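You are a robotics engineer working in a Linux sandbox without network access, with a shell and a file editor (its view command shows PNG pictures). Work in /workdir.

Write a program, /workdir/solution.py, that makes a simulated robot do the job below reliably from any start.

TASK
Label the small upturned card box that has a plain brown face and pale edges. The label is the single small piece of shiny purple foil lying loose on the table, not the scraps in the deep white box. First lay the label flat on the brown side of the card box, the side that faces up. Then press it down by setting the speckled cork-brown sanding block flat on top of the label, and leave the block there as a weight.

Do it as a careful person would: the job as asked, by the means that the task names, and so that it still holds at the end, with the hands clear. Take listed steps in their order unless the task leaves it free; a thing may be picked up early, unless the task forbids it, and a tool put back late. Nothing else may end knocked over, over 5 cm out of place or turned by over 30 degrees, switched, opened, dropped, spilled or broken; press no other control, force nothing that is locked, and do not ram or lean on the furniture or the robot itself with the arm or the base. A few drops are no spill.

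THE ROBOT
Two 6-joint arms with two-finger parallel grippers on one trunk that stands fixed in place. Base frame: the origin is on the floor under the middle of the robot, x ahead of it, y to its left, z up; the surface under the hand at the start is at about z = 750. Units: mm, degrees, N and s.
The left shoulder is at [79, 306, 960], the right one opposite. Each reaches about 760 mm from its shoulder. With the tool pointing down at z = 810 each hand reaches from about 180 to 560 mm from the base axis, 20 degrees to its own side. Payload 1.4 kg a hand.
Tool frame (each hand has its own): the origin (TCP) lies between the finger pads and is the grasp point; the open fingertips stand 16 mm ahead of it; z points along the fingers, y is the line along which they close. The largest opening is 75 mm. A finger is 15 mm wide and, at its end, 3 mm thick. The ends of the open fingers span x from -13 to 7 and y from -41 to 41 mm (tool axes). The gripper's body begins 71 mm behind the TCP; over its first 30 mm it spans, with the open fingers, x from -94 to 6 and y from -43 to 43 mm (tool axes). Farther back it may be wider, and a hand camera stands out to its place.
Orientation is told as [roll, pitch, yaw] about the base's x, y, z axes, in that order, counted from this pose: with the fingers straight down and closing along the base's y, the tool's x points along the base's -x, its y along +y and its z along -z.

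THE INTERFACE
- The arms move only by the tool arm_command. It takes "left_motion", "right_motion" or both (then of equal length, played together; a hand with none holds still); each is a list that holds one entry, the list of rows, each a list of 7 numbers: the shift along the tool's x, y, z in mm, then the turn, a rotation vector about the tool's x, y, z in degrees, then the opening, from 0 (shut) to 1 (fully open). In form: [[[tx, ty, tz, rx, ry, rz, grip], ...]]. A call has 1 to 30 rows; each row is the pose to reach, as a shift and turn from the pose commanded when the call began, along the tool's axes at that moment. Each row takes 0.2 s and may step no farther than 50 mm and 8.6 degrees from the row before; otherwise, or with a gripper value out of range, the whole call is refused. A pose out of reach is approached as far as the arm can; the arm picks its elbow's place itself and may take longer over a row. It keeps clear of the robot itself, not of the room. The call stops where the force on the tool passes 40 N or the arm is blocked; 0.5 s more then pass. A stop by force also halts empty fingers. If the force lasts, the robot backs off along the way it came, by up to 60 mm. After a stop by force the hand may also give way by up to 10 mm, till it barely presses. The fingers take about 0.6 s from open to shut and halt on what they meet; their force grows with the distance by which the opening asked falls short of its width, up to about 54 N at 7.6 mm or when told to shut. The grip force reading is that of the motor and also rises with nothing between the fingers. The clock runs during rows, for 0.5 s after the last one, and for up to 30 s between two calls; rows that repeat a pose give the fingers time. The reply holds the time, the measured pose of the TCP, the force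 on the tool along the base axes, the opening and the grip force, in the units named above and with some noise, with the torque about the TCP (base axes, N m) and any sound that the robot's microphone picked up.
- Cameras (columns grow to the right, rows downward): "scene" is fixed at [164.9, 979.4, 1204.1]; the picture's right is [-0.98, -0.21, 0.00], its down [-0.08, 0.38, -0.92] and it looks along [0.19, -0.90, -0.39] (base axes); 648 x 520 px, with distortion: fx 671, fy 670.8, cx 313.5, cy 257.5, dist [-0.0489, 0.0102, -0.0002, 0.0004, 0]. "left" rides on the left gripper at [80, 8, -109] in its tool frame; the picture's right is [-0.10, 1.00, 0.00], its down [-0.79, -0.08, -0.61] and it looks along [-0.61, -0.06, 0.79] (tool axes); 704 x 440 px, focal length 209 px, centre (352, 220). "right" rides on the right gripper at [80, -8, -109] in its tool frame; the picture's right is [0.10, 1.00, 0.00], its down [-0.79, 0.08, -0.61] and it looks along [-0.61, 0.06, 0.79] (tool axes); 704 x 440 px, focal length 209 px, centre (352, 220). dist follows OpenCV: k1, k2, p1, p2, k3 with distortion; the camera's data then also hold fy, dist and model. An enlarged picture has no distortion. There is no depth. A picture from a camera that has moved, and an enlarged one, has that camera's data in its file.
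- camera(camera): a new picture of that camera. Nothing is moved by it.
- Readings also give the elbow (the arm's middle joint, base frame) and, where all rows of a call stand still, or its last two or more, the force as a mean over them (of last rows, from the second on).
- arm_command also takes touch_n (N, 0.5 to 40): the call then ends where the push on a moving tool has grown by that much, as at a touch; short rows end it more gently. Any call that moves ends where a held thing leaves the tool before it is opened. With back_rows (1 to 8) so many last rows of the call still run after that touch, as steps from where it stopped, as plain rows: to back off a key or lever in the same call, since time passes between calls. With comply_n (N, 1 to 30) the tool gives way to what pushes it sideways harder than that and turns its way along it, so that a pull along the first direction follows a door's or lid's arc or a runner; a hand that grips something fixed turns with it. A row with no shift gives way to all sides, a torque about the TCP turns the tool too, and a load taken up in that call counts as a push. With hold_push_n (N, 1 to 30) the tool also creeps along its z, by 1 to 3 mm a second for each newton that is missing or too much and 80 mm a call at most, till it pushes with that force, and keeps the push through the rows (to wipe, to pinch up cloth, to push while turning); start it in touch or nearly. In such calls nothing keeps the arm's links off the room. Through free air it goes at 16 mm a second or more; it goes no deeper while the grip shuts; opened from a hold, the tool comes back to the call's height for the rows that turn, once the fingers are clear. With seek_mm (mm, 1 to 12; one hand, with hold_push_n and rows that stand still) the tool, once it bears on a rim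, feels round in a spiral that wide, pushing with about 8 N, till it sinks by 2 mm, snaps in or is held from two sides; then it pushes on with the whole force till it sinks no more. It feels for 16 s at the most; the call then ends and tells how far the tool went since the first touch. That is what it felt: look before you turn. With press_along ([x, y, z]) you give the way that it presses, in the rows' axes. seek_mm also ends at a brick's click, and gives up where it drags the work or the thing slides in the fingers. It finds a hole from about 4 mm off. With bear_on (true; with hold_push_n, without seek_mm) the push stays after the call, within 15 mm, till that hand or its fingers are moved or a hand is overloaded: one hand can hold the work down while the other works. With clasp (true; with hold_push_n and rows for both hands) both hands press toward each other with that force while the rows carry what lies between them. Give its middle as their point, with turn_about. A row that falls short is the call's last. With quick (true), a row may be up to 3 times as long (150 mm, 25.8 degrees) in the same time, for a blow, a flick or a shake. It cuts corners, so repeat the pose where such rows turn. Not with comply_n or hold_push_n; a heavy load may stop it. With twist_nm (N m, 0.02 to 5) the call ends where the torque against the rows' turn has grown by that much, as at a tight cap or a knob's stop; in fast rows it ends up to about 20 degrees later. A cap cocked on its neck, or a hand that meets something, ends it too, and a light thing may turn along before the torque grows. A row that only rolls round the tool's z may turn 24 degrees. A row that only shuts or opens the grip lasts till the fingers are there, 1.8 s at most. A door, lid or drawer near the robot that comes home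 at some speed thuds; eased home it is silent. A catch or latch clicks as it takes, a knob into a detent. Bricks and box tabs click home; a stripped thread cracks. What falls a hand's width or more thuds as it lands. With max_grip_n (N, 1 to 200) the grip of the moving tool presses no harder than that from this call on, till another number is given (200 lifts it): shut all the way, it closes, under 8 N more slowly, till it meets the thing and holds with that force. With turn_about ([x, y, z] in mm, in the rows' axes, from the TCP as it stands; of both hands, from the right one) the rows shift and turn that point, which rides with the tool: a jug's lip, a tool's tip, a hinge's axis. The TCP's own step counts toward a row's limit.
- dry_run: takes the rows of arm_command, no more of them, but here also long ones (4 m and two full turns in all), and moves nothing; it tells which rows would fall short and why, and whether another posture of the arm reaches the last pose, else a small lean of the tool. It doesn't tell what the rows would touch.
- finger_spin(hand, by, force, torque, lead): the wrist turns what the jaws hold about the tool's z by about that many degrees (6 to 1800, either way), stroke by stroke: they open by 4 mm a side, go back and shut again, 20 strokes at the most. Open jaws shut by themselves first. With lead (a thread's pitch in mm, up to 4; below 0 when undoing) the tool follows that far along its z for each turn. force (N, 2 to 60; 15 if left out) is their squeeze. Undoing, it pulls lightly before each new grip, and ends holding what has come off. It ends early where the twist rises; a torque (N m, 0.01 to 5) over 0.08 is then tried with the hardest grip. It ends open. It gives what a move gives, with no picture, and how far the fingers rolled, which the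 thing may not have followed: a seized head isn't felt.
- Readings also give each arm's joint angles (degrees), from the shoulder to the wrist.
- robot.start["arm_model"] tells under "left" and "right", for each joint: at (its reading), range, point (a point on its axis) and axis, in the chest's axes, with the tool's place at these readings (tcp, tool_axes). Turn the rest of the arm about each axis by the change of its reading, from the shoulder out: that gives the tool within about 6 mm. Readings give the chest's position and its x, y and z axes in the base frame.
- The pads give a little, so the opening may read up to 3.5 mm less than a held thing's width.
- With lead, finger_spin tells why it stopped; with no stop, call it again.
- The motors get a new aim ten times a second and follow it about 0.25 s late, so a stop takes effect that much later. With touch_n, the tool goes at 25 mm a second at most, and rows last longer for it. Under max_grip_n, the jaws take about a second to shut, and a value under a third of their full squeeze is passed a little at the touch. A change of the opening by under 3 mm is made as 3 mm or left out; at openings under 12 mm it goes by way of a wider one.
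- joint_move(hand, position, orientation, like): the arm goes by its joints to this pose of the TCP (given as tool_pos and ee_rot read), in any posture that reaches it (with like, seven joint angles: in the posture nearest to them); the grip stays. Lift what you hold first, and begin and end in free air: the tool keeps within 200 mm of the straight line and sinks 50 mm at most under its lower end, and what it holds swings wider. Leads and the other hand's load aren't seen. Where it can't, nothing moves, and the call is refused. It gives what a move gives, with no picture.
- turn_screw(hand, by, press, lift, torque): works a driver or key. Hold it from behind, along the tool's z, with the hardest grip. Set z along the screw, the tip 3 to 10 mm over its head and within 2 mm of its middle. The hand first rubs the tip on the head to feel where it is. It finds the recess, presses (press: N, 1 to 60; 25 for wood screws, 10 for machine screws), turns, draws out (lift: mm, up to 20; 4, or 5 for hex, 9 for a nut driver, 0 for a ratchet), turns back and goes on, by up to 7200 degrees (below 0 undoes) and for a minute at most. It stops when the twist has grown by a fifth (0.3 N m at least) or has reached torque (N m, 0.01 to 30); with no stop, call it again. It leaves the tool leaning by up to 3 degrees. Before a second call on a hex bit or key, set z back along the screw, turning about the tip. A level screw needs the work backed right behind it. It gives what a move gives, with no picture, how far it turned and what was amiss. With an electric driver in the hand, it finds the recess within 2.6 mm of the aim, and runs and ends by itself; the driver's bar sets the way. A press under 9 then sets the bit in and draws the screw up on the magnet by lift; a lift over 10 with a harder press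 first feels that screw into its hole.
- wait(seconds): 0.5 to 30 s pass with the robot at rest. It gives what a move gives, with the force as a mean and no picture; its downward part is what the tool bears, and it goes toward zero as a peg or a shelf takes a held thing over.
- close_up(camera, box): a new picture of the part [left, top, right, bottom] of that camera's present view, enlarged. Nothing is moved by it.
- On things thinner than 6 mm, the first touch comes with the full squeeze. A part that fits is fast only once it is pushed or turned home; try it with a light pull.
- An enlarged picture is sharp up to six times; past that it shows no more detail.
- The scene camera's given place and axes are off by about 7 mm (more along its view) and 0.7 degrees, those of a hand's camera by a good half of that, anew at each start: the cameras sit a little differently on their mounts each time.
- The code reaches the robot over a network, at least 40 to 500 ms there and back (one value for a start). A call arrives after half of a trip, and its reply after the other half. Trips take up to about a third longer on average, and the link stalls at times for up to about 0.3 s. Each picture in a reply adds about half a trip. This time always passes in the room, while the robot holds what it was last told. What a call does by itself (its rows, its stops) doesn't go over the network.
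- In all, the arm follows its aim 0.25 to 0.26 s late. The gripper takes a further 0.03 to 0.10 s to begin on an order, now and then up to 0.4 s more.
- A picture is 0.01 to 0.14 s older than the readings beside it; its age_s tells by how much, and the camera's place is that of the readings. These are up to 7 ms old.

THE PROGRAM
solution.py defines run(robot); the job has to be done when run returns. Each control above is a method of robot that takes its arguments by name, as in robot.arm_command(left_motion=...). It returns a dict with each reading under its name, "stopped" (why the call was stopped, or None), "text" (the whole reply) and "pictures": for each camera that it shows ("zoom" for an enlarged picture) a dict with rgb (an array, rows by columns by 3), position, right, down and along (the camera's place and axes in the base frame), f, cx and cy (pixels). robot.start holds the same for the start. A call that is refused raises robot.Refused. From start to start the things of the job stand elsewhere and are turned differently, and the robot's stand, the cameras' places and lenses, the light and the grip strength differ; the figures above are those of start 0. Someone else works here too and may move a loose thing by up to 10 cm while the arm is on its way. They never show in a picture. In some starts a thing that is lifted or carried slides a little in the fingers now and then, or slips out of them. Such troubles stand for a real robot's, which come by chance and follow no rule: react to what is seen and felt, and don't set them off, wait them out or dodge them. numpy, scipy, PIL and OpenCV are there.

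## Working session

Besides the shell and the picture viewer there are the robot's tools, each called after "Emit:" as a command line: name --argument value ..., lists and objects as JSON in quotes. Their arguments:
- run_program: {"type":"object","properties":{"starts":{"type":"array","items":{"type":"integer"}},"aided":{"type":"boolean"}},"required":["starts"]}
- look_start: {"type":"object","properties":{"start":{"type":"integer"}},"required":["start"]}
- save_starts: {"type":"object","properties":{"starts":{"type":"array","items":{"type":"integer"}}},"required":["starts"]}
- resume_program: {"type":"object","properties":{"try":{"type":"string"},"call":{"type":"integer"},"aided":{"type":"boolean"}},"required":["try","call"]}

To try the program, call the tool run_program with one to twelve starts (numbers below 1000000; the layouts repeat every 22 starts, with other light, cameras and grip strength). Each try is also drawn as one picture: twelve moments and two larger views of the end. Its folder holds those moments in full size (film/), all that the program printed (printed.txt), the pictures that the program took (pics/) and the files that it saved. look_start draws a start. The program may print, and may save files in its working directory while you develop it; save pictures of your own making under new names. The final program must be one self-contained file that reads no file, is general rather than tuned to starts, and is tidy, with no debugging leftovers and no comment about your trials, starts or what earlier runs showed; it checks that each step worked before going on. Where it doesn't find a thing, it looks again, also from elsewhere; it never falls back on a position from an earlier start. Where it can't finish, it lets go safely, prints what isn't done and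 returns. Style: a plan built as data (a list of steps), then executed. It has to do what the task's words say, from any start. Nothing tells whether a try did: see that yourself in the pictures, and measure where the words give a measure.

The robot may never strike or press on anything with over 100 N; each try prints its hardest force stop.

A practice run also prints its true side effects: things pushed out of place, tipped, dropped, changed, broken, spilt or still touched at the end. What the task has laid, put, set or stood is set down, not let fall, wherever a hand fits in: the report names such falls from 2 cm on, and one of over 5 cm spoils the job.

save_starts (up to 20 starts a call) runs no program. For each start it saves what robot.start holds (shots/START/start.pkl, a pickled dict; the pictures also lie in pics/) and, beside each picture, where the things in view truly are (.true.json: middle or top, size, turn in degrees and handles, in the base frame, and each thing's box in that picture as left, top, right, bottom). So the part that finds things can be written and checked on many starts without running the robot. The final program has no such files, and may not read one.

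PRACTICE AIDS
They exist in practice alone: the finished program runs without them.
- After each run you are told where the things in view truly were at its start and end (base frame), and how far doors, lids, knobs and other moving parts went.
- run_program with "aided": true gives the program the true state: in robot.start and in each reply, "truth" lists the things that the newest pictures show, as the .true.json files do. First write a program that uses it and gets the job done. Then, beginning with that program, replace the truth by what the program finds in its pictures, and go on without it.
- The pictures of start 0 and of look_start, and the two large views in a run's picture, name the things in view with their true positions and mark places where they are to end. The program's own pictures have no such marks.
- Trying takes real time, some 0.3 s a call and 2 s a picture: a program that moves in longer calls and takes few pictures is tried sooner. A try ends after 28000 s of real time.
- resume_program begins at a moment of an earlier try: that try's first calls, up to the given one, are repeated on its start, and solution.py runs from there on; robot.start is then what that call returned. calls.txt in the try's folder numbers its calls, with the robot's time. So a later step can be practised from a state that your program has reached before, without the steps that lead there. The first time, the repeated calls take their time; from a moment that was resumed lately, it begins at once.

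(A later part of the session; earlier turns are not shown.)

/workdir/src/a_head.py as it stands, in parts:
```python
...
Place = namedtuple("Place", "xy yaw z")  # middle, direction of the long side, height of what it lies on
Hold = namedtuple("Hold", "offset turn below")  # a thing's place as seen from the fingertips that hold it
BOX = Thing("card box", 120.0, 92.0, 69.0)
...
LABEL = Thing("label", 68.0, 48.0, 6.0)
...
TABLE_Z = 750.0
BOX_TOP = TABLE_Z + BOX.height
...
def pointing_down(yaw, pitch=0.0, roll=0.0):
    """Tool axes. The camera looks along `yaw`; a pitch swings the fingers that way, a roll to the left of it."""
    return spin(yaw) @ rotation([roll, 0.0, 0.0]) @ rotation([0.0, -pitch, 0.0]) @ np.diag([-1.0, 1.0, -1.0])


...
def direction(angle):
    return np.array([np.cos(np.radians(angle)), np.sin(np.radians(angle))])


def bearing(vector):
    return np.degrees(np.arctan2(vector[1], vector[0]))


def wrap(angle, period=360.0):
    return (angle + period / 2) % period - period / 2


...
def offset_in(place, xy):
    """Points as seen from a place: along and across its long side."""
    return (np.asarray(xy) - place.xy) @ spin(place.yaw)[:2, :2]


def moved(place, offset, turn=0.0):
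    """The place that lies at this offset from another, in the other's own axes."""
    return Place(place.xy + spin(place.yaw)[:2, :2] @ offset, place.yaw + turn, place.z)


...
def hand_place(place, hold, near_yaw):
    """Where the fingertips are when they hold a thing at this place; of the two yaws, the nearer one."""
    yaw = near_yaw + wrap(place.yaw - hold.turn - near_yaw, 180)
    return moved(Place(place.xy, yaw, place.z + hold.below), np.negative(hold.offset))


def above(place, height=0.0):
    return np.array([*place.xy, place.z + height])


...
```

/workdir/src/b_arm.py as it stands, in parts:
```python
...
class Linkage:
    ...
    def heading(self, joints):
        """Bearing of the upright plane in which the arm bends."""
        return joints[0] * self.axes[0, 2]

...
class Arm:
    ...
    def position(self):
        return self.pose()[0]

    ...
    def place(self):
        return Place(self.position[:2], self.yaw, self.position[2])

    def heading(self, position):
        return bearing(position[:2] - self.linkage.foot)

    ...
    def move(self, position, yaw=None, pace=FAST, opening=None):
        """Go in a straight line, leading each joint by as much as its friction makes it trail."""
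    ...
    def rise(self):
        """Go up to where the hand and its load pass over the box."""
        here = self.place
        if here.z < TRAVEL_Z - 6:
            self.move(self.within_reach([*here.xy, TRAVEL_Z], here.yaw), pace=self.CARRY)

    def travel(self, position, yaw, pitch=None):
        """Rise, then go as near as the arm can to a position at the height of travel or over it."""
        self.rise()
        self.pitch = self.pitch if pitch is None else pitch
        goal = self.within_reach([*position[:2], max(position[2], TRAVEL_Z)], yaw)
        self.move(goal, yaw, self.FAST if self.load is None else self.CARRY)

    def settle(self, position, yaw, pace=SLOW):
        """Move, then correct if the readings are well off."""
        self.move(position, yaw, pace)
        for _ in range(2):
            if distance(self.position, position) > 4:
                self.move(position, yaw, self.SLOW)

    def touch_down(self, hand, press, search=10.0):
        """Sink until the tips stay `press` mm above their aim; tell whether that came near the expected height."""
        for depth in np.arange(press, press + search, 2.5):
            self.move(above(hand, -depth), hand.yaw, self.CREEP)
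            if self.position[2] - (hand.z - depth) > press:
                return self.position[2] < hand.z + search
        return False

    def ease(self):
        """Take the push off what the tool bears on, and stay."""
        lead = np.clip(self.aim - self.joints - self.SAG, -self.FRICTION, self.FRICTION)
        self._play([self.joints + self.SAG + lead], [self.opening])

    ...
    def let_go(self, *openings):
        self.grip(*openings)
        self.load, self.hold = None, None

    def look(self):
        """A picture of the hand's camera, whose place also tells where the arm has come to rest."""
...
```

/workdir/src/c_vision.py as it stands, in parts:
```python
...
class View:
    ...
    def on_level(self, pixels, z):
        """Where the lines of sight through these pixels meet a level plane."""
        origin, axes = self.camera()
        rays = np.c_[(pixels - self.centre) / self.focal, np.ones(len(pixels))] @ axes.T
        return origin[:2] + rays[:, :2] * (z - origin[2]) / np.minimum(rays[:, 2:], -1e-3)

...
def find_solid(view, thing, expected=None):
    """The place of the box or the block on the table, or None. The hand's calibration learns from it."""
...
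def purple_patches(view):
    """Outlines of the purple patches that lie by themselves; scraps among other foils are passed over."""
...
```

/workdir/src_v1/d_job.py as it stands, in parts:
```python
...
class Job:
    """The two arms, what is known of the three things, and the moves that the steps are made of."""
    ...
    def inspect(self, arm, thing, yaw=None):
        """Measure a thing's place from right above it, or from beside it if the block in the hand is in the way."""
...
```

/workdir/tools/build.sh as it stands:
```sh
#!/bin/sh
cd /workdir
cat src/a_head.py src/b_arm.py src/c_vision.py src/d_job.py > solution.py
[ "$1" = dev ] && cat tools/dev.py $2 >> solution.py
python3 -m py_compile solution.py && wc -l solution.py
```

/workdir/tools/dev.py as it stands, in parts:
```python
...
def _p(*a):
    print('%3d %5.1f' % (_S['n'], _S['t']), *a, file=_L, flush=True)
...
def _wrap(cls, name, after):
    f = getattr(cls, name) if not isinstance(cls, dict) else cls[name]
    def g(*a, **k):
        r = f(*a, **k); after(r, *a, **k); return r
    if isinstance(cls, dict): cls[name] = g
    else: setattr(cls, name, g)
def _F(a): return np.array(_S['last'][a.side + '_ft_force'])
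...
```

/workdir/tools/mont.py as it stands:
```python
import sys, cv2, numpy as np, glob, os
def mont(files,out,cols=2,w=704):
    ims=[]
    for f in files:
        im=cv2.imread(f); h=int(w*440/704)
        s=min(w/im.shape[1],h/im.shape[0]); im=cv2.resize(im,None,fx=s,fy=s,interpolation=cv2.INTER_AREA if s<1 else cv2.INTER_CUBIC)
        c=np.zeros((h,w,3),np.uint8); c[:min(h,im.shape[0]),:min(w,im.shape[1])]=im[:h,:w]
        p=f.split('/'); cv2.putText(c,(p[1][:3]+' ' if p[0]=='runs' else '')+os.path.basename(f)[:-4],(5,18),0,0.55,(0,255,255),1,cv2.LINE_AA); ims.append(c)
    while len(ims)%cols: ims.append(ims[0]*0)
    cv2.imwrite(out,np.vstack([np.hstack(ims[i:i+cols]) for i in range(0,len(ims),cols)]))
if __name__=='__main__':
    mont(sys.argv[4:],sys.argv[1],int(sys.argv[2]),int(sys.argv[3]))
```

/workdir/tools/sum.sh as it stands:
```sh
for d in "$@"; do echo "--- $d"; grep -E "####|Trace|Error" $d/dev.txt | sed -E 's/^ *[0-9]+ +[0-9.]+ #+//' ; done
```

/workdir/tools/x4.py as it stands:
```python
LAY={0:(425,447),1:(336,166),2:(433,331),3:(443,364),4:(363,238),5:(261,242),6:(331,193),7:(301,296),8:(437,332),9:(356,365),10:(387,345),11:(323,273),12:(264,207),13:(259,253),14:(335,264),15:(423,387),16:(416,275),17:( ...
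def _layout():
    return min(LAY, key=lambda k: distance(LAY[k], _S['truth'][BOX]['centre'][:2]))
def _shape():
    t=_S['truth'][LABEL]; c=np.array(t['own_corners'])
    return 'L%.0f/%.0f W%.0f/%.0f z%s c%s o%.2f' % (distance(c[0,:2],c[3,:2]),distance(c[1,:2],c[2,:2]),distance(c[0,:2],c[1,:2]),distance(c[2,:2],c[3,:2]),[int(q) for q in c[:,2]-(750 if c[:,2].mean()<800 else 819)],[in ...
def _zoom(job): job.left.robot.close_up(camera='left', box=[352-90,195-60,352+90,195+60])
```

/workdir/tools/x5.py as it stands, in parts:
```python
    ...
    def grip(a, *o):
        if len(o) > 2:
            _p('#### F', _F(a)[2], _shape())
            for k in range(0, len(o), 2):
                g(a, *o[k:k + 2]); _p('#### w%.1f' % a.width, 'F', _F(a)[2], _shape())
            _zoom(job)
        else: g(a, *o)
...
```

```bash
cd /workdir; sh tools/sum.sh runs/017*
```

```text
--- runs/017_start12
 variant {'s': 18, 'spots': [(-9, 0), (16, 0)]}
 SPOT -9 0
 F 6.4 L66/66 W48/48 z[1, 10, 8, 12] c[275, 56, 752] o1.00
 w7.6 F 6.8 L65/64 W46/47 z[3, 11, 10, 14] c[277, 58, 753] o1.00
 w0.0 F 5.7 L64/63 W46/47 z[7, 8, 11, 18] c[278, 57, 754] o1.00
!!!!! the label is not in the hand L65/64 W46/47 z[9, 13, 8, 12] c[278, 58, 754] o1.00
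 SPOT 16 0
 F 5.8 L65/63 W47/48 z[13, 15, 2, 10] c[279, 58, 754] o1.00
 w7.7 F 6.1 L65/62 W46/47 z[11, 14, 7, 12] c[283, 59, 754] o1.00
 w0.0 F 6.0 L65/64 W45/47 z[11, 8, 7, 11] c[286, 61, 753] o1.00
!!!!! the label is not in the hand L66/64 W46/48 z[9, 7, 8, 10] c[286, 61, 753] o1.00
--- runs/017_start13
 variant {'s': 18, 'spots': [(-18, 0), (0, 15)]}
 SPOT -18 0
 F 6.8 L67/68 W49/47 z[1, 1, 8, 12] c[276, 55, 752] o1.00
 w9.2 F 6.7 L67/66 W49/48 z[2, 4, 9, 12] c[277, 56, 752] o1.00
 w0.0 F 6.9 L66/65 W44/47 z[2, 7, 12, 16] c[278, 55, 755] o1.00
!!!!! the label is not in the hand L66/66 W45/48 z[5, 8, 7, 11] c[278, 55, 753] o1.00
 SPOT 0 15
!!!!! the label has gone from under the hand L66/66 W45/48 z[5, 8, 7, 11] c[278, 55, 753] o1.00
--- runs/017_start14
 variant {'s': 18, 'spots': [(-9, 0), (0, -15)]}
 SPOT -9 0
 F 5.6 L67/68 W48/48 z[2, 8, 8, 12] c[376, 156, 752] o1.00
 w6.0 F 5.3 L65/66 W48/48 z[5, 8, 8, 11] c[384, 160, 752] o1.00
 w0.0 F 4.7 L64/67 W48/47 z[6, 8, 8, 12] c[386, 162, 752] o1.00
!!!!! the label is not in the hand L64/68 W48/48 z[7, 7, 7, 12] c[385, 162, 753] o1.00
 SPOT 0 -15
!!!!! the left hand cannot get at the label L64/68 W48/48 z[7, 7, 7, 12] c[385, 162, 753] o1.00
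--- runs/017_start17
 variant {'s': 18, 'spots': [(16, 0), (-9, 0)]}
 SPOT 16 0
 F 7.1 L67/68 W48/47 z[6, 7, 2, 11] c[276, 56, 752] o1.00
 w8.8 F 5.7 L66/68 W49/48 z[7, 6, 6, 12] c[280, 58, 753] o1.00
 w0.0 F 6.4 L67/67 W48/47 z[7, 6, 8, 11] c[283, 60, 753] o1.00
!!!!! the label is not in the hand L68/68 W48/47 z[7, 6, 5, 10] c[282, 62, 753] o1.00
 SPOT -9 0
 F 7.7 L67/68 W49/48 z[1, 8, 6, 12] c[282, 62, 752] o1.00
 w7.9 F 6.3 L66/67 W49/48 z[2, 7, 9, 13] c[285, 64, 752] o1.00
 w0.0 F 6.4 L67/66 W48/47 z[2, 8, 8, 12] c[289, 66, 752] o1.00
!!!!! the label is not in the hand L67/68 W49/47 z[3, 7, 6, 11] c[287, 68, 752] o1.00
--- runs/017_start4
 variant {'s': 18, 'spots': [(0, 15), (-18, 0)]}
 SPOT 0 15
 F 5.5 L65/67 W48/47 z[2, 9, 8, 13] c[325, 5, 752] o1.00
 w8.3 F 4.5 L61/66 W45/47 z[7, 9, 8, 13] c[326, 7, 753] o1.00
 w0.0 F 4.3 L58/62 W45/47 z[7, 8, 10, 13] c[327, 8, 754] o1.00
!!!!! the label is not in the hand L57/62 W47/47 z[11, 8, 7, 12] c[325, 11, 753] o0.99
 SPOT -18 0
 F 5.5 L48/66 W47/43 z[8, 0, 11, 28] c[324, 11, 755] o0.92
 w8.6 F 4.7 L50/30 W37/45 z[12, 8, 21, 28] c[324, 6, 758] o0.67
 w0.8 F 4.3 L54/19 W37/44 z[12, 4, 21, 24] c[325, 3, 757] o0.64
 F 11.4 L52/19 W36/44 z[12, 4, 22, 25] c[359, 233, 826] o0.57
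 w11.7 F 10.2 L52/33 W37/46 z[12, 0, 21, 24] c[357, 237, 825] o0.71
 w23.7 F 9.5 L59/43 W41/44 z[10, 0, 21, 9] c[355, 237, 823] o0.78
 w35.9 F 10.3 L59/51 W39/44 z[11, 1, 16, 7] c[353, 234, 822] o0.84
 laid L58/47 W39/45 z[13, 4, 18, 8] c[350, 235, 823] o0.82
 F 1.3 L58/47 W39/45 z[13, 4, 18, 8] c[350, 235, 823] o0.82
 w62.1 F 2.0 L58/47 W39/45 z[13, 4, 18, 8] c[350, 235, 823] o0.82
 w61.4 F 1.7 L58/47 W39/45 z[13, 4, 18, 8] c[350, 235, 823] o0.82
 weighed L60/58 W43/49 z[0, 1, 0, 1] c[379, 334, 751] o0.95
--- runs/017_start9
 variant {'s': 18, 'spots': [(0, -15), (-9, 0)]}
 SPOT 0 -15
 F 5.7 L65/67 W50/48 z[2, 5, 8, 15] c[326, 205, 752] o1.00
 w8.3 F 6.5 L66/59 W46/43 z[12, 3, 7, 23] c[329, 202, 756] o1.00
 w0.0 F 6.5 L62/48 W45/42 z[17, 6, 11, 29] c[331, 201, 758] o0.89
!!!!! the label is not in the hand L64/53 W46/43 z[13, 8, 11, 26] c[331, 203, 757] o0.93
 SPOT -9 0
 F 4.8 L54/51 W45/43 z[2, 11, 14, 31] c[330, 202, 756] o0.86
 w7.6 F 5.2 L48/42 W45/44 z[5, 10, 16, 33] c[328, 200, 757] o0.76
 w0.0 F 5.0 L46/39 W45/46 z[9, 8, 22, 32] c[327, 201, 758] o0.75
!!!!! the label is not in the hand L54/38 W47/45 z[14, 19, 15, 27] c[328, 203, 758] o0.78
```

```bash
cd /workdir; tail -22 runs/017_start4/dev.txt | cut -c1-230; python3 - <<'E'
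import pickle
d=pickle.load(open('runs/017_start4/dev.pkl','rb'))
for i,o in enumerate(d['log']):
    if i>=62:
        t=[t for t in o.get('truth') or [] if t['name']=='offcut of foil' and t['centre'][2]<900]
        print(i,o['call'][0],o.get('t'),t and (t[0]['centre'],t[0].get('top_z'),t[0]['lies_open']),[l for l in o['text'].split('\n') if 'sound' in l or 'heard' in l])
E
```

```text
 54 101.3 l LOOK  sand[-10.4  -6.8  -1.4] | b [ 1.6  0.7  2.2] sd [ 0.6  0.6  0.9] tw-6.6 m [ 0.7  1.8 -4.2] 7 
 55 105.5 l move [265.  -89.9 760. ] y-81 p0 v5 err [-1.1  0.1  0.4] dy0.1 F [-0.8 -0.7  1.3] w74.9 
 55 105.5 #### F 1.3 L58/47 W39/45 z[13, 4, 18, 8] c[350, 235, 823] o0.82
 56 107.2 l grip 62.0 w 62.1 f 1.0 [264.1 -89.9 760. ] foil[350.0, 235.0, 823.0] z[832, 823, 837, 827] open0.82 sand[276.0, -87.0, 765.0] y-80.0 ft[750.0, 780.0]
 56 107.2 #### w62.1 F 2.0 L58/47 W39/45 z[13, 4, 18, 8] c[350, 235, 823] o0.82
 57 108.7 l grip 50.0 w 61.4 f 50.1 [264.3 -90.3 760. ] foil[350.0, 235.0, 823.0] z[832, 823, 837, 827] open0.82 sand[276.0, -87.0, 765.0] y-80.0 ft[750.0, 780.0]
 57 108.7 #### w61.4 F 1.7 L58/47 W39/45 z[13, 4, 18, 8] c[350, 235, 823] o0.82
 59 111.6 l move [264.3 -90.3 780. ] y-81 p0 v5 err [ 0.   1.2 -0.6] dy0.0 F [-1.7  0.9 -1.9] w61.4 sand[275.0, -86.0, 783.0] y-80.0 ft[768.0, 799.0]
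 60 113.9 l move [264.3 -89.  864. ] y-81 p0 v22 err [-0.1  1.3 -2. ] dy0.0 F [ 0.2  1.3 -2.5] w61.4 sand[275.0, -85.0, 866.0] y-80.0 ft[850.0, 882.0]
 61 113.9 l LOOK  | b [ 1.6  0.7  2.2] sd [ 0.6  0.6  0.9] tw-6.6 m [ 0.7  1.8 -4.2] 7 hold [ 3.1  0. ] 10.0
 61 113.9 ===== set the block on the label
 63 123.7 l move [ 453.7  171.2  889. ] y42 p0 v22 err [-1.4 -0.3 -1.4] dy-0.3 F [-3.9  0.  -1.1] w61.4 sand[449.0, 172.0, 893.0] y43.0 ft[876.0, 909.0]
 64 123.7 l LOOK  card[ 5.5 -1.8 -0.4] labe[  6.5   0.6  19. ]^ | b [ 2.   0.8  1.7] sd [ 0.3  0.3  0.9] tw-6.5 m [ 0.7  1.8 -4.2] 7 hold [ 2.9  0. ] 10.0
 65 127.5 l move [ 354.5  233.5  864. ] y47 p0 v22 err [-0.3  1.  -1.5] dy-0.2 F [ 4.3 -1.6 -0.6] w61.4 sand[351.0, 235.0, 868.0] y47.0 ft[851.0, 884.0]
 66 128.9 l move [ 354.5  233.5  851. ] y47 p0 v10 err [-0.6  2.  -2.9] dy0.2 F [-1.2 -0.3  1.4] w61.4 sand[351.0, 236.0, 854.0] y48.0 ft[837.0, 871.0]
 68 132.7 l move [ 354.5  233.5  822. ] y47 p0 v5 err [-1.3  0.   6. ] dy-0.3 F [ 0.5 -1.   7.1] w61.4 sand[351.0, 235.0, 834.0] y48.0 ft[818.0, 850.0]
 69 134.4 l move [ 354.5  233.5  819.5] y47 p0 v5 err [-1.7 -0.7  7.5] dy-0.4 F [ 1.   1.5  9.6] w61.4 sand[350.0, 235.0, 834.0] y48.0 ft[818.0, 850.0]
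 71 137.0 l grip 75.0 w 74.9 f 0.0 [ 351.3  232.1  825.6] foil[379.0, 334.0, 751.0] z[750, 751, 750, 751] open0.95 sand[350.0, 235.0, 834.0] y48.0 ft[819.0, 849.0]
 72 140.5 l move [ 351.3  232.1  863.6] y47 p0 v5 err [-0.8 -0.5 -1. ] dy0.0 F [-0.3  1.1 -2.3] w74.9 
 73 141.8 l grip 75.0 w 74.9 f 0.1 [ 350.6  231.6  862.7] foil[379.0, 334.0, 751.0] z[750, 751, 750, 751] open0.95 sand[350.0, 235.0, 834.0] y48.0 ft[819.0, 849.0]
 74 141.8 ##### weighed L60/58 W43/49 z[0, 1, 0, 1] c[379, 334, 751] o0.95
 74 141.8 END foil[379.0, 334.0, 751.0] z[750, 751, 750, 751] open0.95 card[362.0, 238.0, 784.0] y143.0 ft[750.0, 819.0] sand[350.0, 235.0, 834.0] y48.0 ft[819.0, 849.0]
62 arm_command 121.9 ([350.0, 235.0, 823.0], 837.0, 0.82) []
63 arm_command 123.7 ([350.0, 235.0, 823.0], 837.0, 0.82) []
64 camera None ([350.0, 235.0, 823.0], 837.0, 0.82) []
65 arm_command 127.5 ([350.0, 235.0, 823.0], 837.0, 0.82) []
66 arm_command 128.9 ([350.0, 235.0, 823.0], 837.0, 0.82) []
67 camera None ([350.0, 235.0, 823.0], 837.0, 0.82) []
68 arm_command 132.7 ([361.0, 249.0, 819.0], 820.0, 0.96) []
69 arm_command 134.4 ([395.0, 290.0, 820.0], 823.0, 0.95) []
70 arm_command 135.5 ([396.0, 290.0, 789.0], 823.0, 0.2) []
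71 arm_command 137.0 ([379.0, 334.0, 751.0], 752.0, 0.95) []
72 arm_command 140.5 ([379.0, 334.0, 751.0], 752.0, 0.95) []
73 arm_command 141.8 ([379.0, 334.0, 751.0], 752.0, 0.95) []
74 camera None ([379.0, 334.0, 751.0], 752.0, 0.95) []
```

View /workdir/runs/017_start4/film.png

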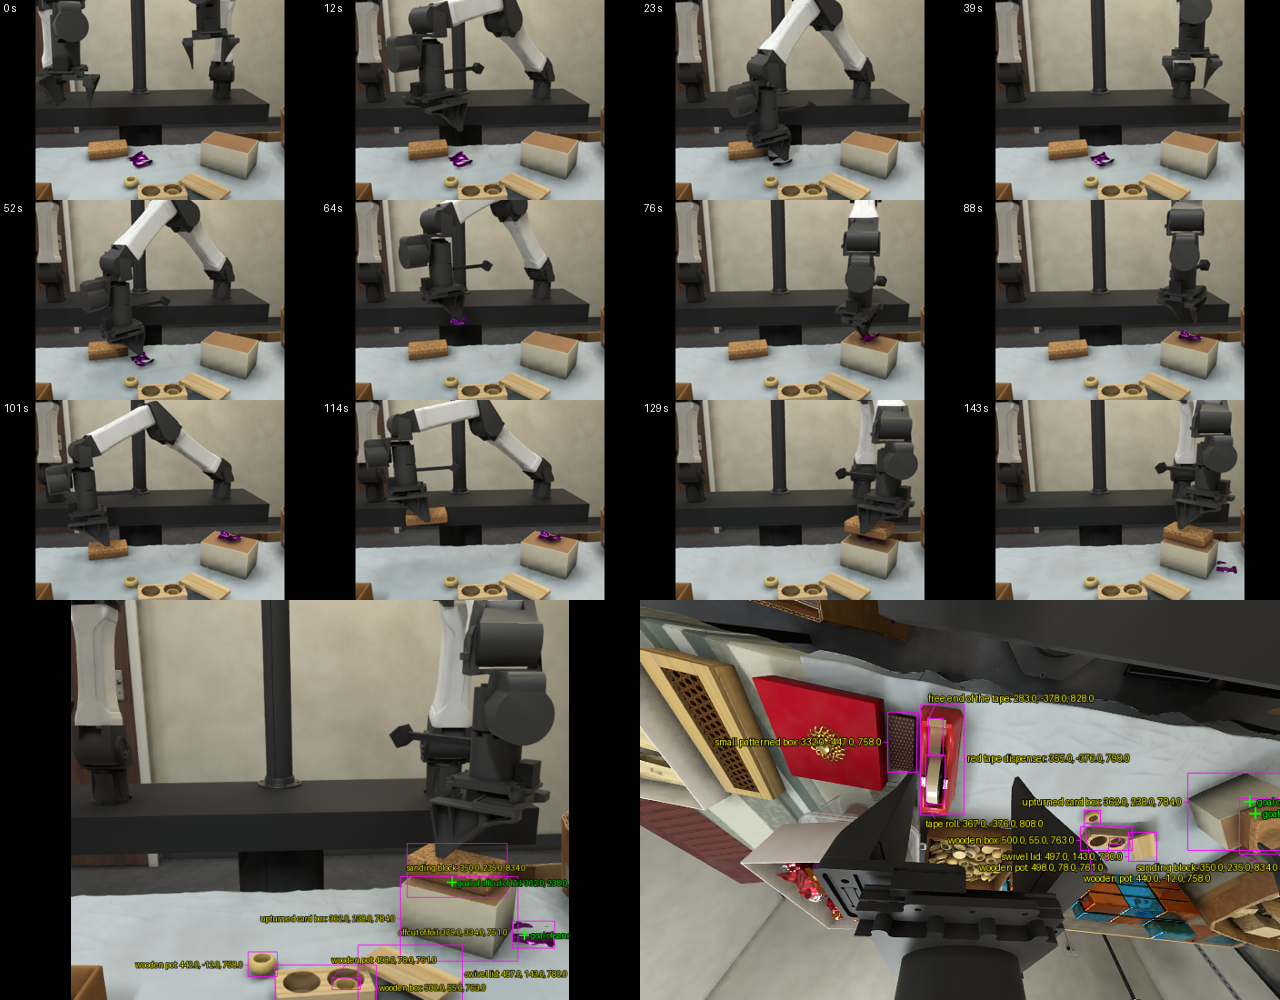

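```bash
cd /workdir; cat > tools/x6.py <<'E'
def _corner(view, a, near):
    for px in purple_patches(view):
        pts = view.on_level(px, TABLE_Z + 7)
        if np.linalg.norm(pts - near, axis=1).min() < 30:
            i = np.argmin(pts @ direction(a)); p7 = pts[i]; p0 = view.on_level(px[i:i+1], TABLE_Z)[0]
            return p7 + direction(a) * ((p0 - p7) @ direction(a))
def _snap(job, tag):
    _zoom(job); _p('####', tag, 'w%.1f F%.1f z%.1f' % (job.left.width, _S['F'], job.left.position[2]), _shape())
_S['F'] = 0
def _pl(r, a, *k): _S['F'] = _F(a)[2]
_wrap(Arm, '_play', _pl)
def _run(robot):
    job = Job(robot); arm = job.left; V = VARIANTS[_layout()]; _p('##### variant', V)
    job.inspect(arm, BOX); place = job.inspect(arm, LABEL); place = place._replace(yaw=wrap(place.yaw, 180))
    i, j = dict(A=(-1, 1), B=(-1, -1), C=(1, -1), D=(1, 1))[V['c']]; side = V['side']; W = V.get('w', 28.0)
    a = place.yaw + bearing([-i, -j]); yaw = wrap(a - 90 * side); ROLL = side * V.get('tilt', 10.0)
    c = moved(place, (34.0 * i, 24.0 * j)).xy
    ax = pointing_down(yaw, 0, ROLL); y, z = side * ax[:, 1], ax[:, 2]
    def mid(L, w): return np.array([*L, TABLE_Z + 3 * y[2]]) + y * w / 2
    arm.roll = ROLL; arm.travel(mid(c, W) - 40 * z, yaw); arm.grip(W)
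    for back in (30, 16):
        arm.settle(mid(c, W) - 5 * y - back * z, yaw, arm.CARRY)
        c = _corner(arm.look(), a, c)
    goal = mid(c - 5 * direction(a), W)
    ok = arm.touch_down(Place(goal[:2], yaw, goal[2]), 2.5); _p('touch', ok); _snap(job, 'down')
    z0 = arm.position[2]; arm.ease()
    for w in V.get('close', (W / 2, 0.0)):
        arm.grip(w); _snap(job, 'close')
    below = arm.position[2] - z0 + goal[2] - TABLE_Z
    arm.move(above(arm.place, 20.0), pace=arm.CREEP); arm.rise(); _snap(job, 'up')
    if arm.width < 0.3: return
    arm.load = LABEL; arm.hold = Hold(offset_in(arm.place, place.xy), place.yaw - yaw, below)
    box = job.places[BOX]; arm.travel([*box.xy, 900], yaw); job.views.append(arm.look()); box = find_solid(job.views[-1], BOX, box) or box
    top = hand_place(Place(box.xy, place.yaw, BOX_TOP), arm.hold, yaw)
    arm.travel(above(top), yaw); arm.settle(above(top, 25), yaw); _snap(job, 'over')
    arm.touch_down(top, 2.0); _snap(job, 'set'); arm.ease()
    arm.move(above(arm.place, 2.0), pace=2.0); arm.let_go(8.0, 16.0); _snap(job, 'open')
    arm.move(above(arm.place, 20.0), pace=arm.CREEP); arm.rise(); _snap(job, 'away')
E
cat > tools/v.py <<'E'
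VARIANTS={0:dict(c='A',side=1),13:dict(c='D',side=-1),18:dict(c='C',side=-1),9:dict(c='B',side=1)}
E
tools/build.sh dev "tools/v.py tools/x4.py tools/x6.py"
```

```text
1133 solution.py
```

Emit:
run_program --starts '[0,13,18]' --aided true

```text
start 0: the program ran to its end; ended at 42 s after 24 calls; force stops 0; side effects: foil piece is still touched; picture: runs/018_start0/film.png
truly, at the start (base frame, mm): offcut of foil middle [325.0, 205.0, 754.0], its own corners [[283.0, 211.0, 761.0], [306.0, 169.0, 754.0], [367.0, 200.0, 756.0], [342.0, 241.0, 760.0]], 100% lying open; upturned card box middle [425.0, 447.0, 784.0], turned -60.0 degrees; sanding block middle [284.0, 40.0, 765.0], turned -77.0 degrees; free end of the tape middle [283.0, -178.0, 828.0], slid to 0.0 (shut 0.0, open 45.0); tape roll middle [367.0, -176.0, 808.0], turned to 0.0 degrees (shut 0.0, open 360.0); red tape dispenser middle [355.0, -176.0, 798.0], turned -89.0 degrees; wooden box middle [319.0, 630.0, 846.0], turned 159.0 degrees; swivel lid middle [498.0, 343.0, 780.0], turned to 128.7 degrees (shut 0.0, open 135.0); swivel lid middle [323.0, 646.0, 851.0], turned to -0.0 degrees (shut 0.0, open 135.0); wooden pot middle [440.0, 188.0, 758.0], turned -50.0 degrees; wooden pot middle [498.0, 278.0, 761.0], turned -80.0 degrees; wooden box middle [500.0, 255.0, 763.0], turned -86.0 degrees; swivel lid middle [256.0, 662.0, 810.0], turned to -0.0 degrees (shut 0.0, open 135.0); small patterned box middle [332.0, -247.0, 758.0], turned -92.0 degrees; swivel lid middle [447.0, 656.0, 866.0], turned to -0.0 degrees (shut 0.0, open 135.0); wooden pot middle [552.0, -77.0, 780.0], turned -95.0 degrees
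truly, at the end (base frame, mm): offcut of foil middle [217.0, 302.0, 885.0], its own corners [[195.0, 319.0, 900.0], [188.0, 284.0, 895.0], [246.0, 277.0, 870.0], [251.0, 323.0, 889.0]], 84% lying open; upturned card box middle [425.0, 447.0, 784.0], turned -60.0 degrees; sanding block middle [284.0, 40.0, 765.0], turned -77.0 degrees; free end of the tape middle [283.0, -178.0, 828.0], slid to 0.0 (shut 0.0, open 45.0); red gift box lid middle [336.0, -366.0, 783.0], turned -93.0 degrees; ball of spoilt foil middle [497.0, -345.0, 911.0], turned -74.0 degrees; small patterned box middle [332.0, -247.0, 758.0], turned -92.0 degrees; tape roll middle [367.0, -176.0, 808.0], turned to 0.0 degrees (shut 0.0, open 360.0); offcut of foil middle [511.0, -316.0, 933.0], its own corners [[472.0, -277.0, 920.0], [499.0, -371.0, 932.0], [552.0, -355.0, 946.0], [526.0, -263.0, 927.0]], 100% lying open; ball of spoilt foil middle [499.0, -256.0, 910.0], turned 98.0 degrees; red tape dispenser middle [355.0, -176.0, 798.0], turned -89.0 degrees; ball of spoilt foil middle [510.0, -435.0, 903.0], turned -11.0 degrees; ball of spoilt foil middle [549.0, -352.0, 910.0], turned -27.0 degrees; offcut of foil middle [553.0, -385.0, 932.0], its own corners [[503.0, -369.0, 933.0], [519.0, -421.0, 938.0], [603.0, -399.0, 938.0], [587.0, -348.0, 932.0]], 100% lying open; ball of spoilt foil middle [548.0, -243.0, 910.0], turned 51.0 degrees; wooden pot middle [440.0, 188.0, 758.0], turned -50.0 degrees
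truly, parts that move: free end of the tape slides from 0 (shut) to 45 (open) mm: 0 at the start, 0 to 0 on the way, 0 at the end; tape roll turns from 0 (shut) to 360 (open) degrees: 0 at the start, 0 to 0 on the way, 0 at the end; swivel lid turns from 0 (shut) to 135 (open) degrees: 128.7 at the start, 128.7 to 128.7 on the way, 128.7 at the end; swivel lid turns from 0 (shut) to 135 (open) degrees: -0 at the start, -0 to -0 on the way, -0 at the end; swivel lid turns from 0 (shut) to 135 (open) degrees: -0 at the start, -0 to -0 on the way, -0 at the end; swivel lid turns from 0 (shut) to 135 (open) degrees: -0 at the start, -0 to -0 on the way, -0 at the end; swivel lid turns from 0 (shut) to 135 (open) degrees: 128.7 at the start, 128.7 to 128.7 on the way, 128.7 at the end; swivel lid turns from 0 (shut) to 135 (open) degrees: 0 at the start, 0 to 0 on the way, 0 at the end
Traceback (most recent call last):
  File "solution.py", line 1083, in run
    try: _run(_Robot(robot))
         ~~~~^^^^^^^^^^^^^^^
  File "solution.py", line 1130, in _run
    arm.travel(above(top), yaw); arm.settle(above(top, 25), yaw); _snap(job, 'over')
    ~~~~~~~~~~^^^^^^^^^^^^^^^^^
  File "solution.py", line 349, in travel
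    goal = self.within_reach([*position[:2], max(position[2], TRAVEL_Z)], yaw)
  File "solution.py", line 299, in within_reach
    raise Setback(f"the {self.side} arm cannot get near {np.round(position)}")
<run_path>.Setback: the left arm cannot get near [ 403.  448.  864.]

start 13: the program ran to its end; ended at 46 s after 37 calls; force stops 0; side effects: none; picture: runs/018_start13/film.png
truly, at the start (base frame, mm): offcut of foil middle [275.0, 55.0, 754.0], its own corners [[233.0, 61.0, 761.0], [256.0, 19.0, 754.0], [317.0, 50.0, 756.0], [292.0, 91.0, 760.0]], 100% lying open; upturned card box middle [259.0, 253.0, 784.0], turned -83.0 degrees; sanding block middle [325.0, -83.0, 765.0], turned 34.0 degrees; wooden pot middle [390.0, 38.0, 758.0], turned -50.0 degrees; wooden pot lid middle [507.0, -138.0, 782.0], turned -108.0 degrees; wooden pot middle [505.0, -159.0, 779.0], turned -115.0 degrees; swivel lid middle [447.0, 193.0, 780.0], turned to 128.7 degrees (shut 0.0, open 135.0); wooden pot middle [536.0, -150.0, 783.0], turned 123.0 degrees; tape roll middle [317.0, -326.0, 808.0], turned to 0.0 degrees (shut 0.0, open 360.0); wooden pot middle [502.0, -227.0, 780.0], turned -95.0 degrees; wooden pot middle [535.0, -136.0, 762.0], turned 165.0 degrees; wooden pot lid middle [534.0, -177.0, 774.0], turned -86.0 degrees; free end of the tape middle [233.0, -328.0, 828.0], slid to 0.0 (shut 0.0, open 45.0); wooden box middle [450.0, 105.0, 763.0], turned -86.0 degrees; wooden box middle [269.0, 480.0, 846.0], turned 159.0 degrees; red tape dispenser middle [305.0, -326.0, 798.0], turned -89.0 degrees
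truly, at the end (base frame, mm): offcut of foil middle [263.0, 253.0, 821.0], its own corners [[220.0, 252.0, 821.0], [254.0, 225.0, 819.0], [304.0, 256.0, 826.0], [274.0, 282.0, 833.0]], 100% lying open; upturned card box middle [259.0, 253.0, 784.0], turned -83.0 degrees; sanding block middle [325.0, -83.0, 765.0], turned 34.0 degrees; free end of the tape middle [233.0, -328.0, 828.0], slid to 0.0 (shut 0.0, open 45.0); tape roll middle [317.0, -326.0, 808.0], turned to 0.0 degrees (shut 0.0, open 360.0); wooden box middle [269.0, 480.0, 846.0], turned 159.0 degrees; swivel lid middle [273.0, 496.0, 851.0], turned to -0.0 degrees (shut 0.0, open 135.0); ball of spoilt foil middle [449.0, -406.0, 910.0], turned 98.0 degrees; red tape dispenser middle [305.0, -326.0, 798.0], turned -89.0 degrees; swivel lid middle [447.0, 193.0, 780.0], turned to 128.7 degrees (shut 0.0, open 135.0); small patterned box middle [282.0, -397.0, 758.0], turned -92.0 degrees; offcut of foil middle [461.0, -466.0, 933.0], its own corners [[422.0, -427.0, 920.0], [449.0, -521.0, 932.0], [502.0, -505.0, 946.0], [476.0, -413.0, 927.0]], 100% lying open; wooden box middle [310.0, 527.0, 823.0], turned -70.0 degrees; swivel lid middle [397.0, 506.0, 866.0], turned to -0.0 degrees (shut 0.0, open 135.0); wooden box middle [397.0, 506.0, 849.0], turned -157.0 degrees; wooden pot middle [448.0, 128.0, 761.0], turned -80.0 degrees
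truly, parts that move: swivel lid turns from 0 (shut) to 135 (open) degrees: 128.7 at the start, 128.7 to 128.7 on the way, 128.7 at the end; tape roll turns from 0 (shut) to 360 (open) degrees: 0 at the start, 0 to 0 on the way, 0 at the end; free end of the tape slides from 0 (shut) to 45 (open) mm: 0 at the start, 0 to 0 on the way, 0 at the end; swivel lid turns from 0 (shut) to 135 (open) degrees: 128.7 at the start, 128.7 to 128.7 on the way, 128.7 at the end; swivel lid turns from 0 (shut) to 135 (open) degrees: -0 at the start, -0 to -0 on the way, -0 at the end; swivel lid turns from 0 (shut) to 135 (open) degrees: -0 at the start, -0 to -0 on the way, -0 at the end

start 18: the program ran to its end; ended at 46 s after 28 calls; force stops 0; side effects: foil piece is still touched; picture: runs/018_start18/film.png
truly, at the start (base frame, mm): offcut of foil middle [325.0, 205.0, 754.0], its own corners [[283.0, 211.0, 761.0], [306.0, 169.0, 754.0], [367.0, 200.0, 756.0], [342.0, 241.0, 760.0]], 100% lying open; upturned card box middle [379.0, 444.0, 784.0], turned -35.0 degrees; sanding block middle [382.0, 64.0, 765.0], turned 40.0 degrees; wooden box middle [319.0, 630.0, 846.0], turned 159.0 degrees; free end of the tape middle [283.0, -178.0, 828.0], slid to 0.0 (shut 0.0, open 45.0); swivel lid middle [323.0, 646.0, 851.0], turned to -0.0 degrees (shut 0.0, open 135.0); tape roll middle [367.0, -176.0, 808.0], turned to 0.0 degrees (shut 0.0, open 360.0); swivel lid middle [256.0, 662.0, 810.0], turned to -0.0 degrees (shut 0.0, open 135.0); red tape dispenser middle [355.0, -176.0, 798.0], turned -89.0 degrees; wooden box middle [360.0, 677.0, 823.0], turned -70.0 degrees; wooden box middle [257.0, 678.0, 809.0], turned 169.0 degrees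; swivel lid middle [447.0, 656.0, 866.0], turned to -0.0 degrees (shut 0.0, open 135.0); wooden box middle [447.0, 656.0, 849.0], turned -157.0 degrees; swivel lid middle [258.0, 696.0, 809.0], turned to 0.0 degrees (shut 0.0, open 135.0); swivel lid middle [290.0, 721.0, 827.0], turned to -0.0 degrees (shut 0.0, open 135.0); wooden box middle [306.0, 723.0, 827.0], turned -82.0 degrees
truly, at the end (base frame, mm): offcut of foil middle [293.0, 420.0, 850.0], its own corners [[267.0, 446.0, 861.0], [264.0, 398.0, 850.0], [314.0, 408.0, 859.0], [311.0, 443.0, 845.0]], 73% lying open; upturned card box middle [379.0, 444.0, 784.0], turned -35.0 degrees; sanding block middle [382.0, 64.0, 765.0], turned 40.0 degrees; swivel lid middle [498.0, 343.0, 780.0], turned to 128.7 degrees (shut 0.0, open 135.0); wooden box middle [319.0, 630.0, 846.0], turned 159.0 degrees; free end of the tape middle [283.0, -178.0, 828.0], slid to 0.0 (shut 0.0, open 45.0); red gift box lid middle [336.0, -366.0, 783.0], turned -93.0 degrees; wooden pot middle [498.0, 278.0, 761.0], turned -80.0 degrees; small patterned box middle [332.0, -247.0, 758.0], turned -92.0 degrees; tape roll middle [367.0, -176.0, 808.0], turned to 0.0 degrees (shut 0.0, open 360.0); offcut of foil middle [511.0, -316.0, 933.0], its own corners [[472.0, -277.0, 920.0], [499.0, -371.0, 932.0], [552.0, -355.0, 946.0], [526.0, -263.0, 927.0]], 100% lying open; ball of spoilt foil middle [499.0, -256.0, 910.0], turned 98.0 degrees; wooden box middle [500.0, 255.0, 763.0], turned -86.0 degrees; swivel lid middle [256.0, 662.0, 810.0], turned to -0.0 degrees (shut 0.0, open 135.0); wooden pot middle [440.0, 188.0, 758.0], turned -50.0 degrees; red tape dispenser middle [355.0, -176.0, 798.0], turned -89.0 degrees
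truly, parts that move: free end of the tape slides from 0 (shut) to 45 (open) mm: 0 at the start, 0 to 0 on the way, 0 at the end; swivel lid turns from 0 (shut) to 135 (open) degrees: -0 at the start, -0 to -0 on the way, -0 at the end; tape roll turns from 0 (shut) to 360 (open) degrees: 0 at the start, 0 to 0 on the way, 0 at the end; swivel lid turns from 0 (shut) to 135 (open) degrees: -0 at the start, -0 to -0 on the way, -0 at the end; swivel lid turns from 0 (shut) to 135 (open) degrees: -0 at the start, -0 to -0 on the way, -0 at the end; swivel lid turns from 0 (shut) to 135 (open) degrees: 0 at the start, 0 to 0 on the way, 0 at the end; swivel lid turns from 0 (shut) to 135 (open) degrees: -0 at the start, -0 to -0 on the way, -0 at the end; swivel lid turns from 0 (shut) to 135 (open) degrees: 128.7 at the start, 128.7 to 128.7 on the way, 128.7 at the end
Traceback (most recent call last):
  File "solution.py", line 1083, in run
    try: _run(_Robot(robot))
         ~~~~^^^^^^^^^^^^^^^
  File "solution.py", line 1130, in _run
    arm.travel(above(top), yaw); arm.settle(above(top, 25), yaw); _snap(job, 'over')
                                 ~~~~~~~~~~^^^^^^^^^^^^^^^^^^^^^
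  File "solution.py", line 357, in settle
    self.move(position, yaw, self.SLOW)
    ~~~~~~~~~^^^^^^^^^^^^^^^^^^^^^^^^^^
  File "solution.py", line 1045, in g
    r = f(*a, **k); after(r, *a, **k); return r
  File "solution.py", line 337, in move
    self._play(aims + aims[-1:], [*openings[1:], openings[-1]])
    ~~~~~~~~~~^^^^^^^^^^^^^^^^^^^^^^^^^^^^^^^^^^^^^^^^^^^^^^^^^
  File "solution.py", line 1045, in g
    r = f(*a, **k); after(r, *a, **k); return r
  File "solution.py", line 310, in _play
    reply = self.robot.arm_command(**{f"{self.side}_motion": [rows]})
  File "solution.py", line 1039, in f
    o = getattr(s.r, n)(**k); _S['n'] += 1; _S['t'] = o.get('t', _S['t']); _truth(o); _S['last'] = o
Refused: row 1 steps farther than a row can; nothing moved
```

```bash
cd /workdir; sh tools/sum.sh runs/018*; python3 tools/mont.py view/m.png 8 240 runs/018_start0/pics/*zoom*.png runs/018_start13/pics/*zoom*.png runs/018_start18/pics/*zoom*.png
```

```text
--- runs/018_start0
 variant {'c': 'A', 'side': 1}
 down w28.1 F10.0 z754.5 L67/68 W49/48 z[5, 6, 8, 11] c[325, 206, 753] o1.00
 close w14.1 F3.3 z754.4 L64/68 W47/47 z[7, 6, 8, 12] c[325, 205, 753] o1.00
 close w1.5 F1.8 z754.9 L53/60 W34/49 z[9, 12, 17, 15] c[319, 193, 757] o0.86
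 up w1.5 F-1.6 z865.0 L56/56 W36/46 z[49, 45, 19, 38] c[318, 192, 853] o0.84
 24  41.2 Traceback (most recent call last):
--- runs/018_start13
 variant {'c': 'D', 'side': -1}
 down w28.3 F5.1 z753.8 L66/68 W48/48 z[11, 4, 6, 10] c[275, 55, 754] o1.00
 close w14.5 F1.9 z753.8 L66/68 W47/48 z[11, 4, 6, 11] c[274, 54, 754] o1.00
 close w1.2 F1.0 z753.8 L62/68 W49/40 z[2, 0, 9, 13] c[278, 52, 753] o1.00
 up w1.2 F-2.5 z863.7 L44/38 W42/38 z[-1, -28, 29, 53] c[284, 73, 832] o0.35
 over w1.2 F1.2 z846.2 L58/54 W43/40 z[5, 0, 20, 38] c[265, 256, 831] o1.00
 set w1.2 F6.2 z820.7 L61/58 W44/40 z[2, 0, 8, 13] c[264, 252, 822] o1.00
 open w16.1 F-0.6 z823.3 L62/59 W43/40 z[2, 0, 7, 14] c[263, 253, 821] o1.00
 away w16.1 F-2.2 z865.1 L62/59 W43/40 z[2, 0, 7, 14] c[263, 253, 821] o1.00
--- runs/018_start18
 variant {'c': 'C', 'side': -1}
 down w27.9 F5.2 z754.2 L66/68 W48/48 z[11, 4, 6, 10] c[325, 205, 754] o1.00
 close w13.9 F2.7 z753.3 L66/68 W48/48 z[11, 4, 5, 10] c[325, 205, 754] o1.00
 close w1.2 F2.8 z754.6 L38/52 W42/34 z[35, 8, 7, 7] c[334, 215, 759] o0.64
 up w1.2 F-2.2 z862.9 L40/51 W48/35 z[50, 42, 46, 33] c[331, 219, 858] o0.75
 27  45.7 Traceback (most recent call last):
```

View /workdir/view/m.png

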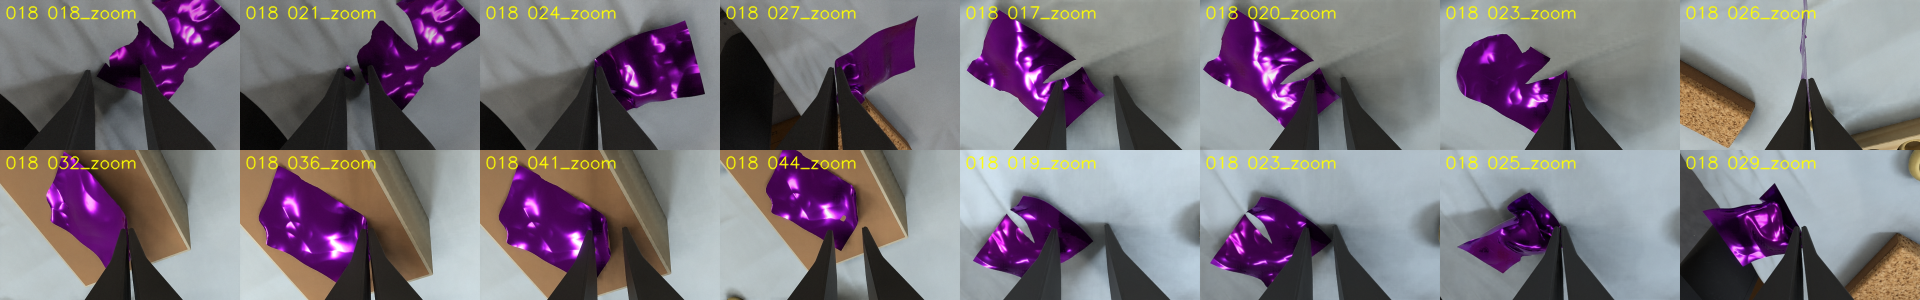

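```bash
cd /workdir; python3 - <<'E'
import pickle
d=pickle.load(open('runs/018_start18/dev.pkl','rb'))
for o in d['log'][-5:]:
    if 'left_joint angles' in o: print(o['left_tool_pos'],o['left_joint angles'],o['stopped'], [l[-190:] for l in o['text'].split('\n') if 'short' in l or 'reach' in l])
print(o.keys())
E
python3 - <<'E'
s=open('/workdir/tools/x6.py').read()
s=s.replace("""'w%.1f F%.1f z%.1f' % (job.left.width, _S['F'],""","""'w%.1f f%.0f F%.1f z%.1f' % (job.left.width, job.left.squeeze, _S['F'],""")
s=s.replace("""    box = job.places[BOX]; arm.travel([*box.xy, 900], yaw);""","""    box = job.places[BOX]; yaw = arm.heading(box.xy); arm.travel([*box.xy, 930], yaw);""")
s=s.replace("Place(box.xy, place.yaw, BOX_TOP)","Place(box.xy, yaw + arm.hold.turn, BOX_TOP)")
s=s.replace("arm.move(above(arm.place, 20.0), pace=arm.CREEP); arm.rise(); _snap(job, 'up')","arm.move(above(arm.place, 20.0), pace=arm.CREEP); _snap(job, 'up20'); arm.move(above(arm.place, 150.0), pace=15.0); _snap(job, 'up')")
s=s.replace("arm.travel(above(top), yaw); arm.settle(above(top, 25), yaw)","arm.move(above(top, 85), yaw); arm.settle(above(top, 25), yaw)")
open('/workdir/tools/x6.py','w').write(s)
E
cat > tools/v.py <<'E'
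CL=(18.0,14.4,10.8,7.2,3.7,0.4)
VARIANTS={0:dict(c='A',side=1,close=CL,w=24.0),13:dict(c='D',side=-1,close=CL,w=24.0),18:dict(c='C',side=-1,close=CL,w=24.0),9:dict(c='B',side=1)}
E
tools/build.sh dev "tools/v.py tools/x4.py tools/x6.py"
```

```text
[233.6, 376.5, 915.3] [-8.2, -11.6, 0.0, 130.7, 71.6, 93.7, -113.2] None []
[241.1, 380.1, 878.4] [-8.9, -6.0, 0.0, 135.0, 62.3, 93.7, -113.9] None []
[313.8, 411.4, 869.9] [-13.0, 11.4, 0.0, 118.9, 60.8, 94.4, -117.6] None ['left hand out of reach, approached as far as the arm can: row 14 (row 14: joint 6 at its end (1 is at the shoulder); short by 10.0 mm and 1.0 degrees)']
dict_keys(['stopped', 'text', 't', 'left_tool_pos', 'left_ee_rot', 'left_ft_force', 'left_moment', 'left_grip_width', 'left_grasp_force', 'left_joint angles', 'left_elbow', 'left hand out of reach, approached as far as the arm can', 'right_tool_pos', 'right_ee_rot', 'right_ft_force', 'right_moment', 'right_grip_width', 'right_grasp_force', 'right_joint angles', 'right_elbow', "left joints allow a turn about the tool's z of", 'chest position', 'chest axes', 'truth', 'call'])
1134 solution.py
```

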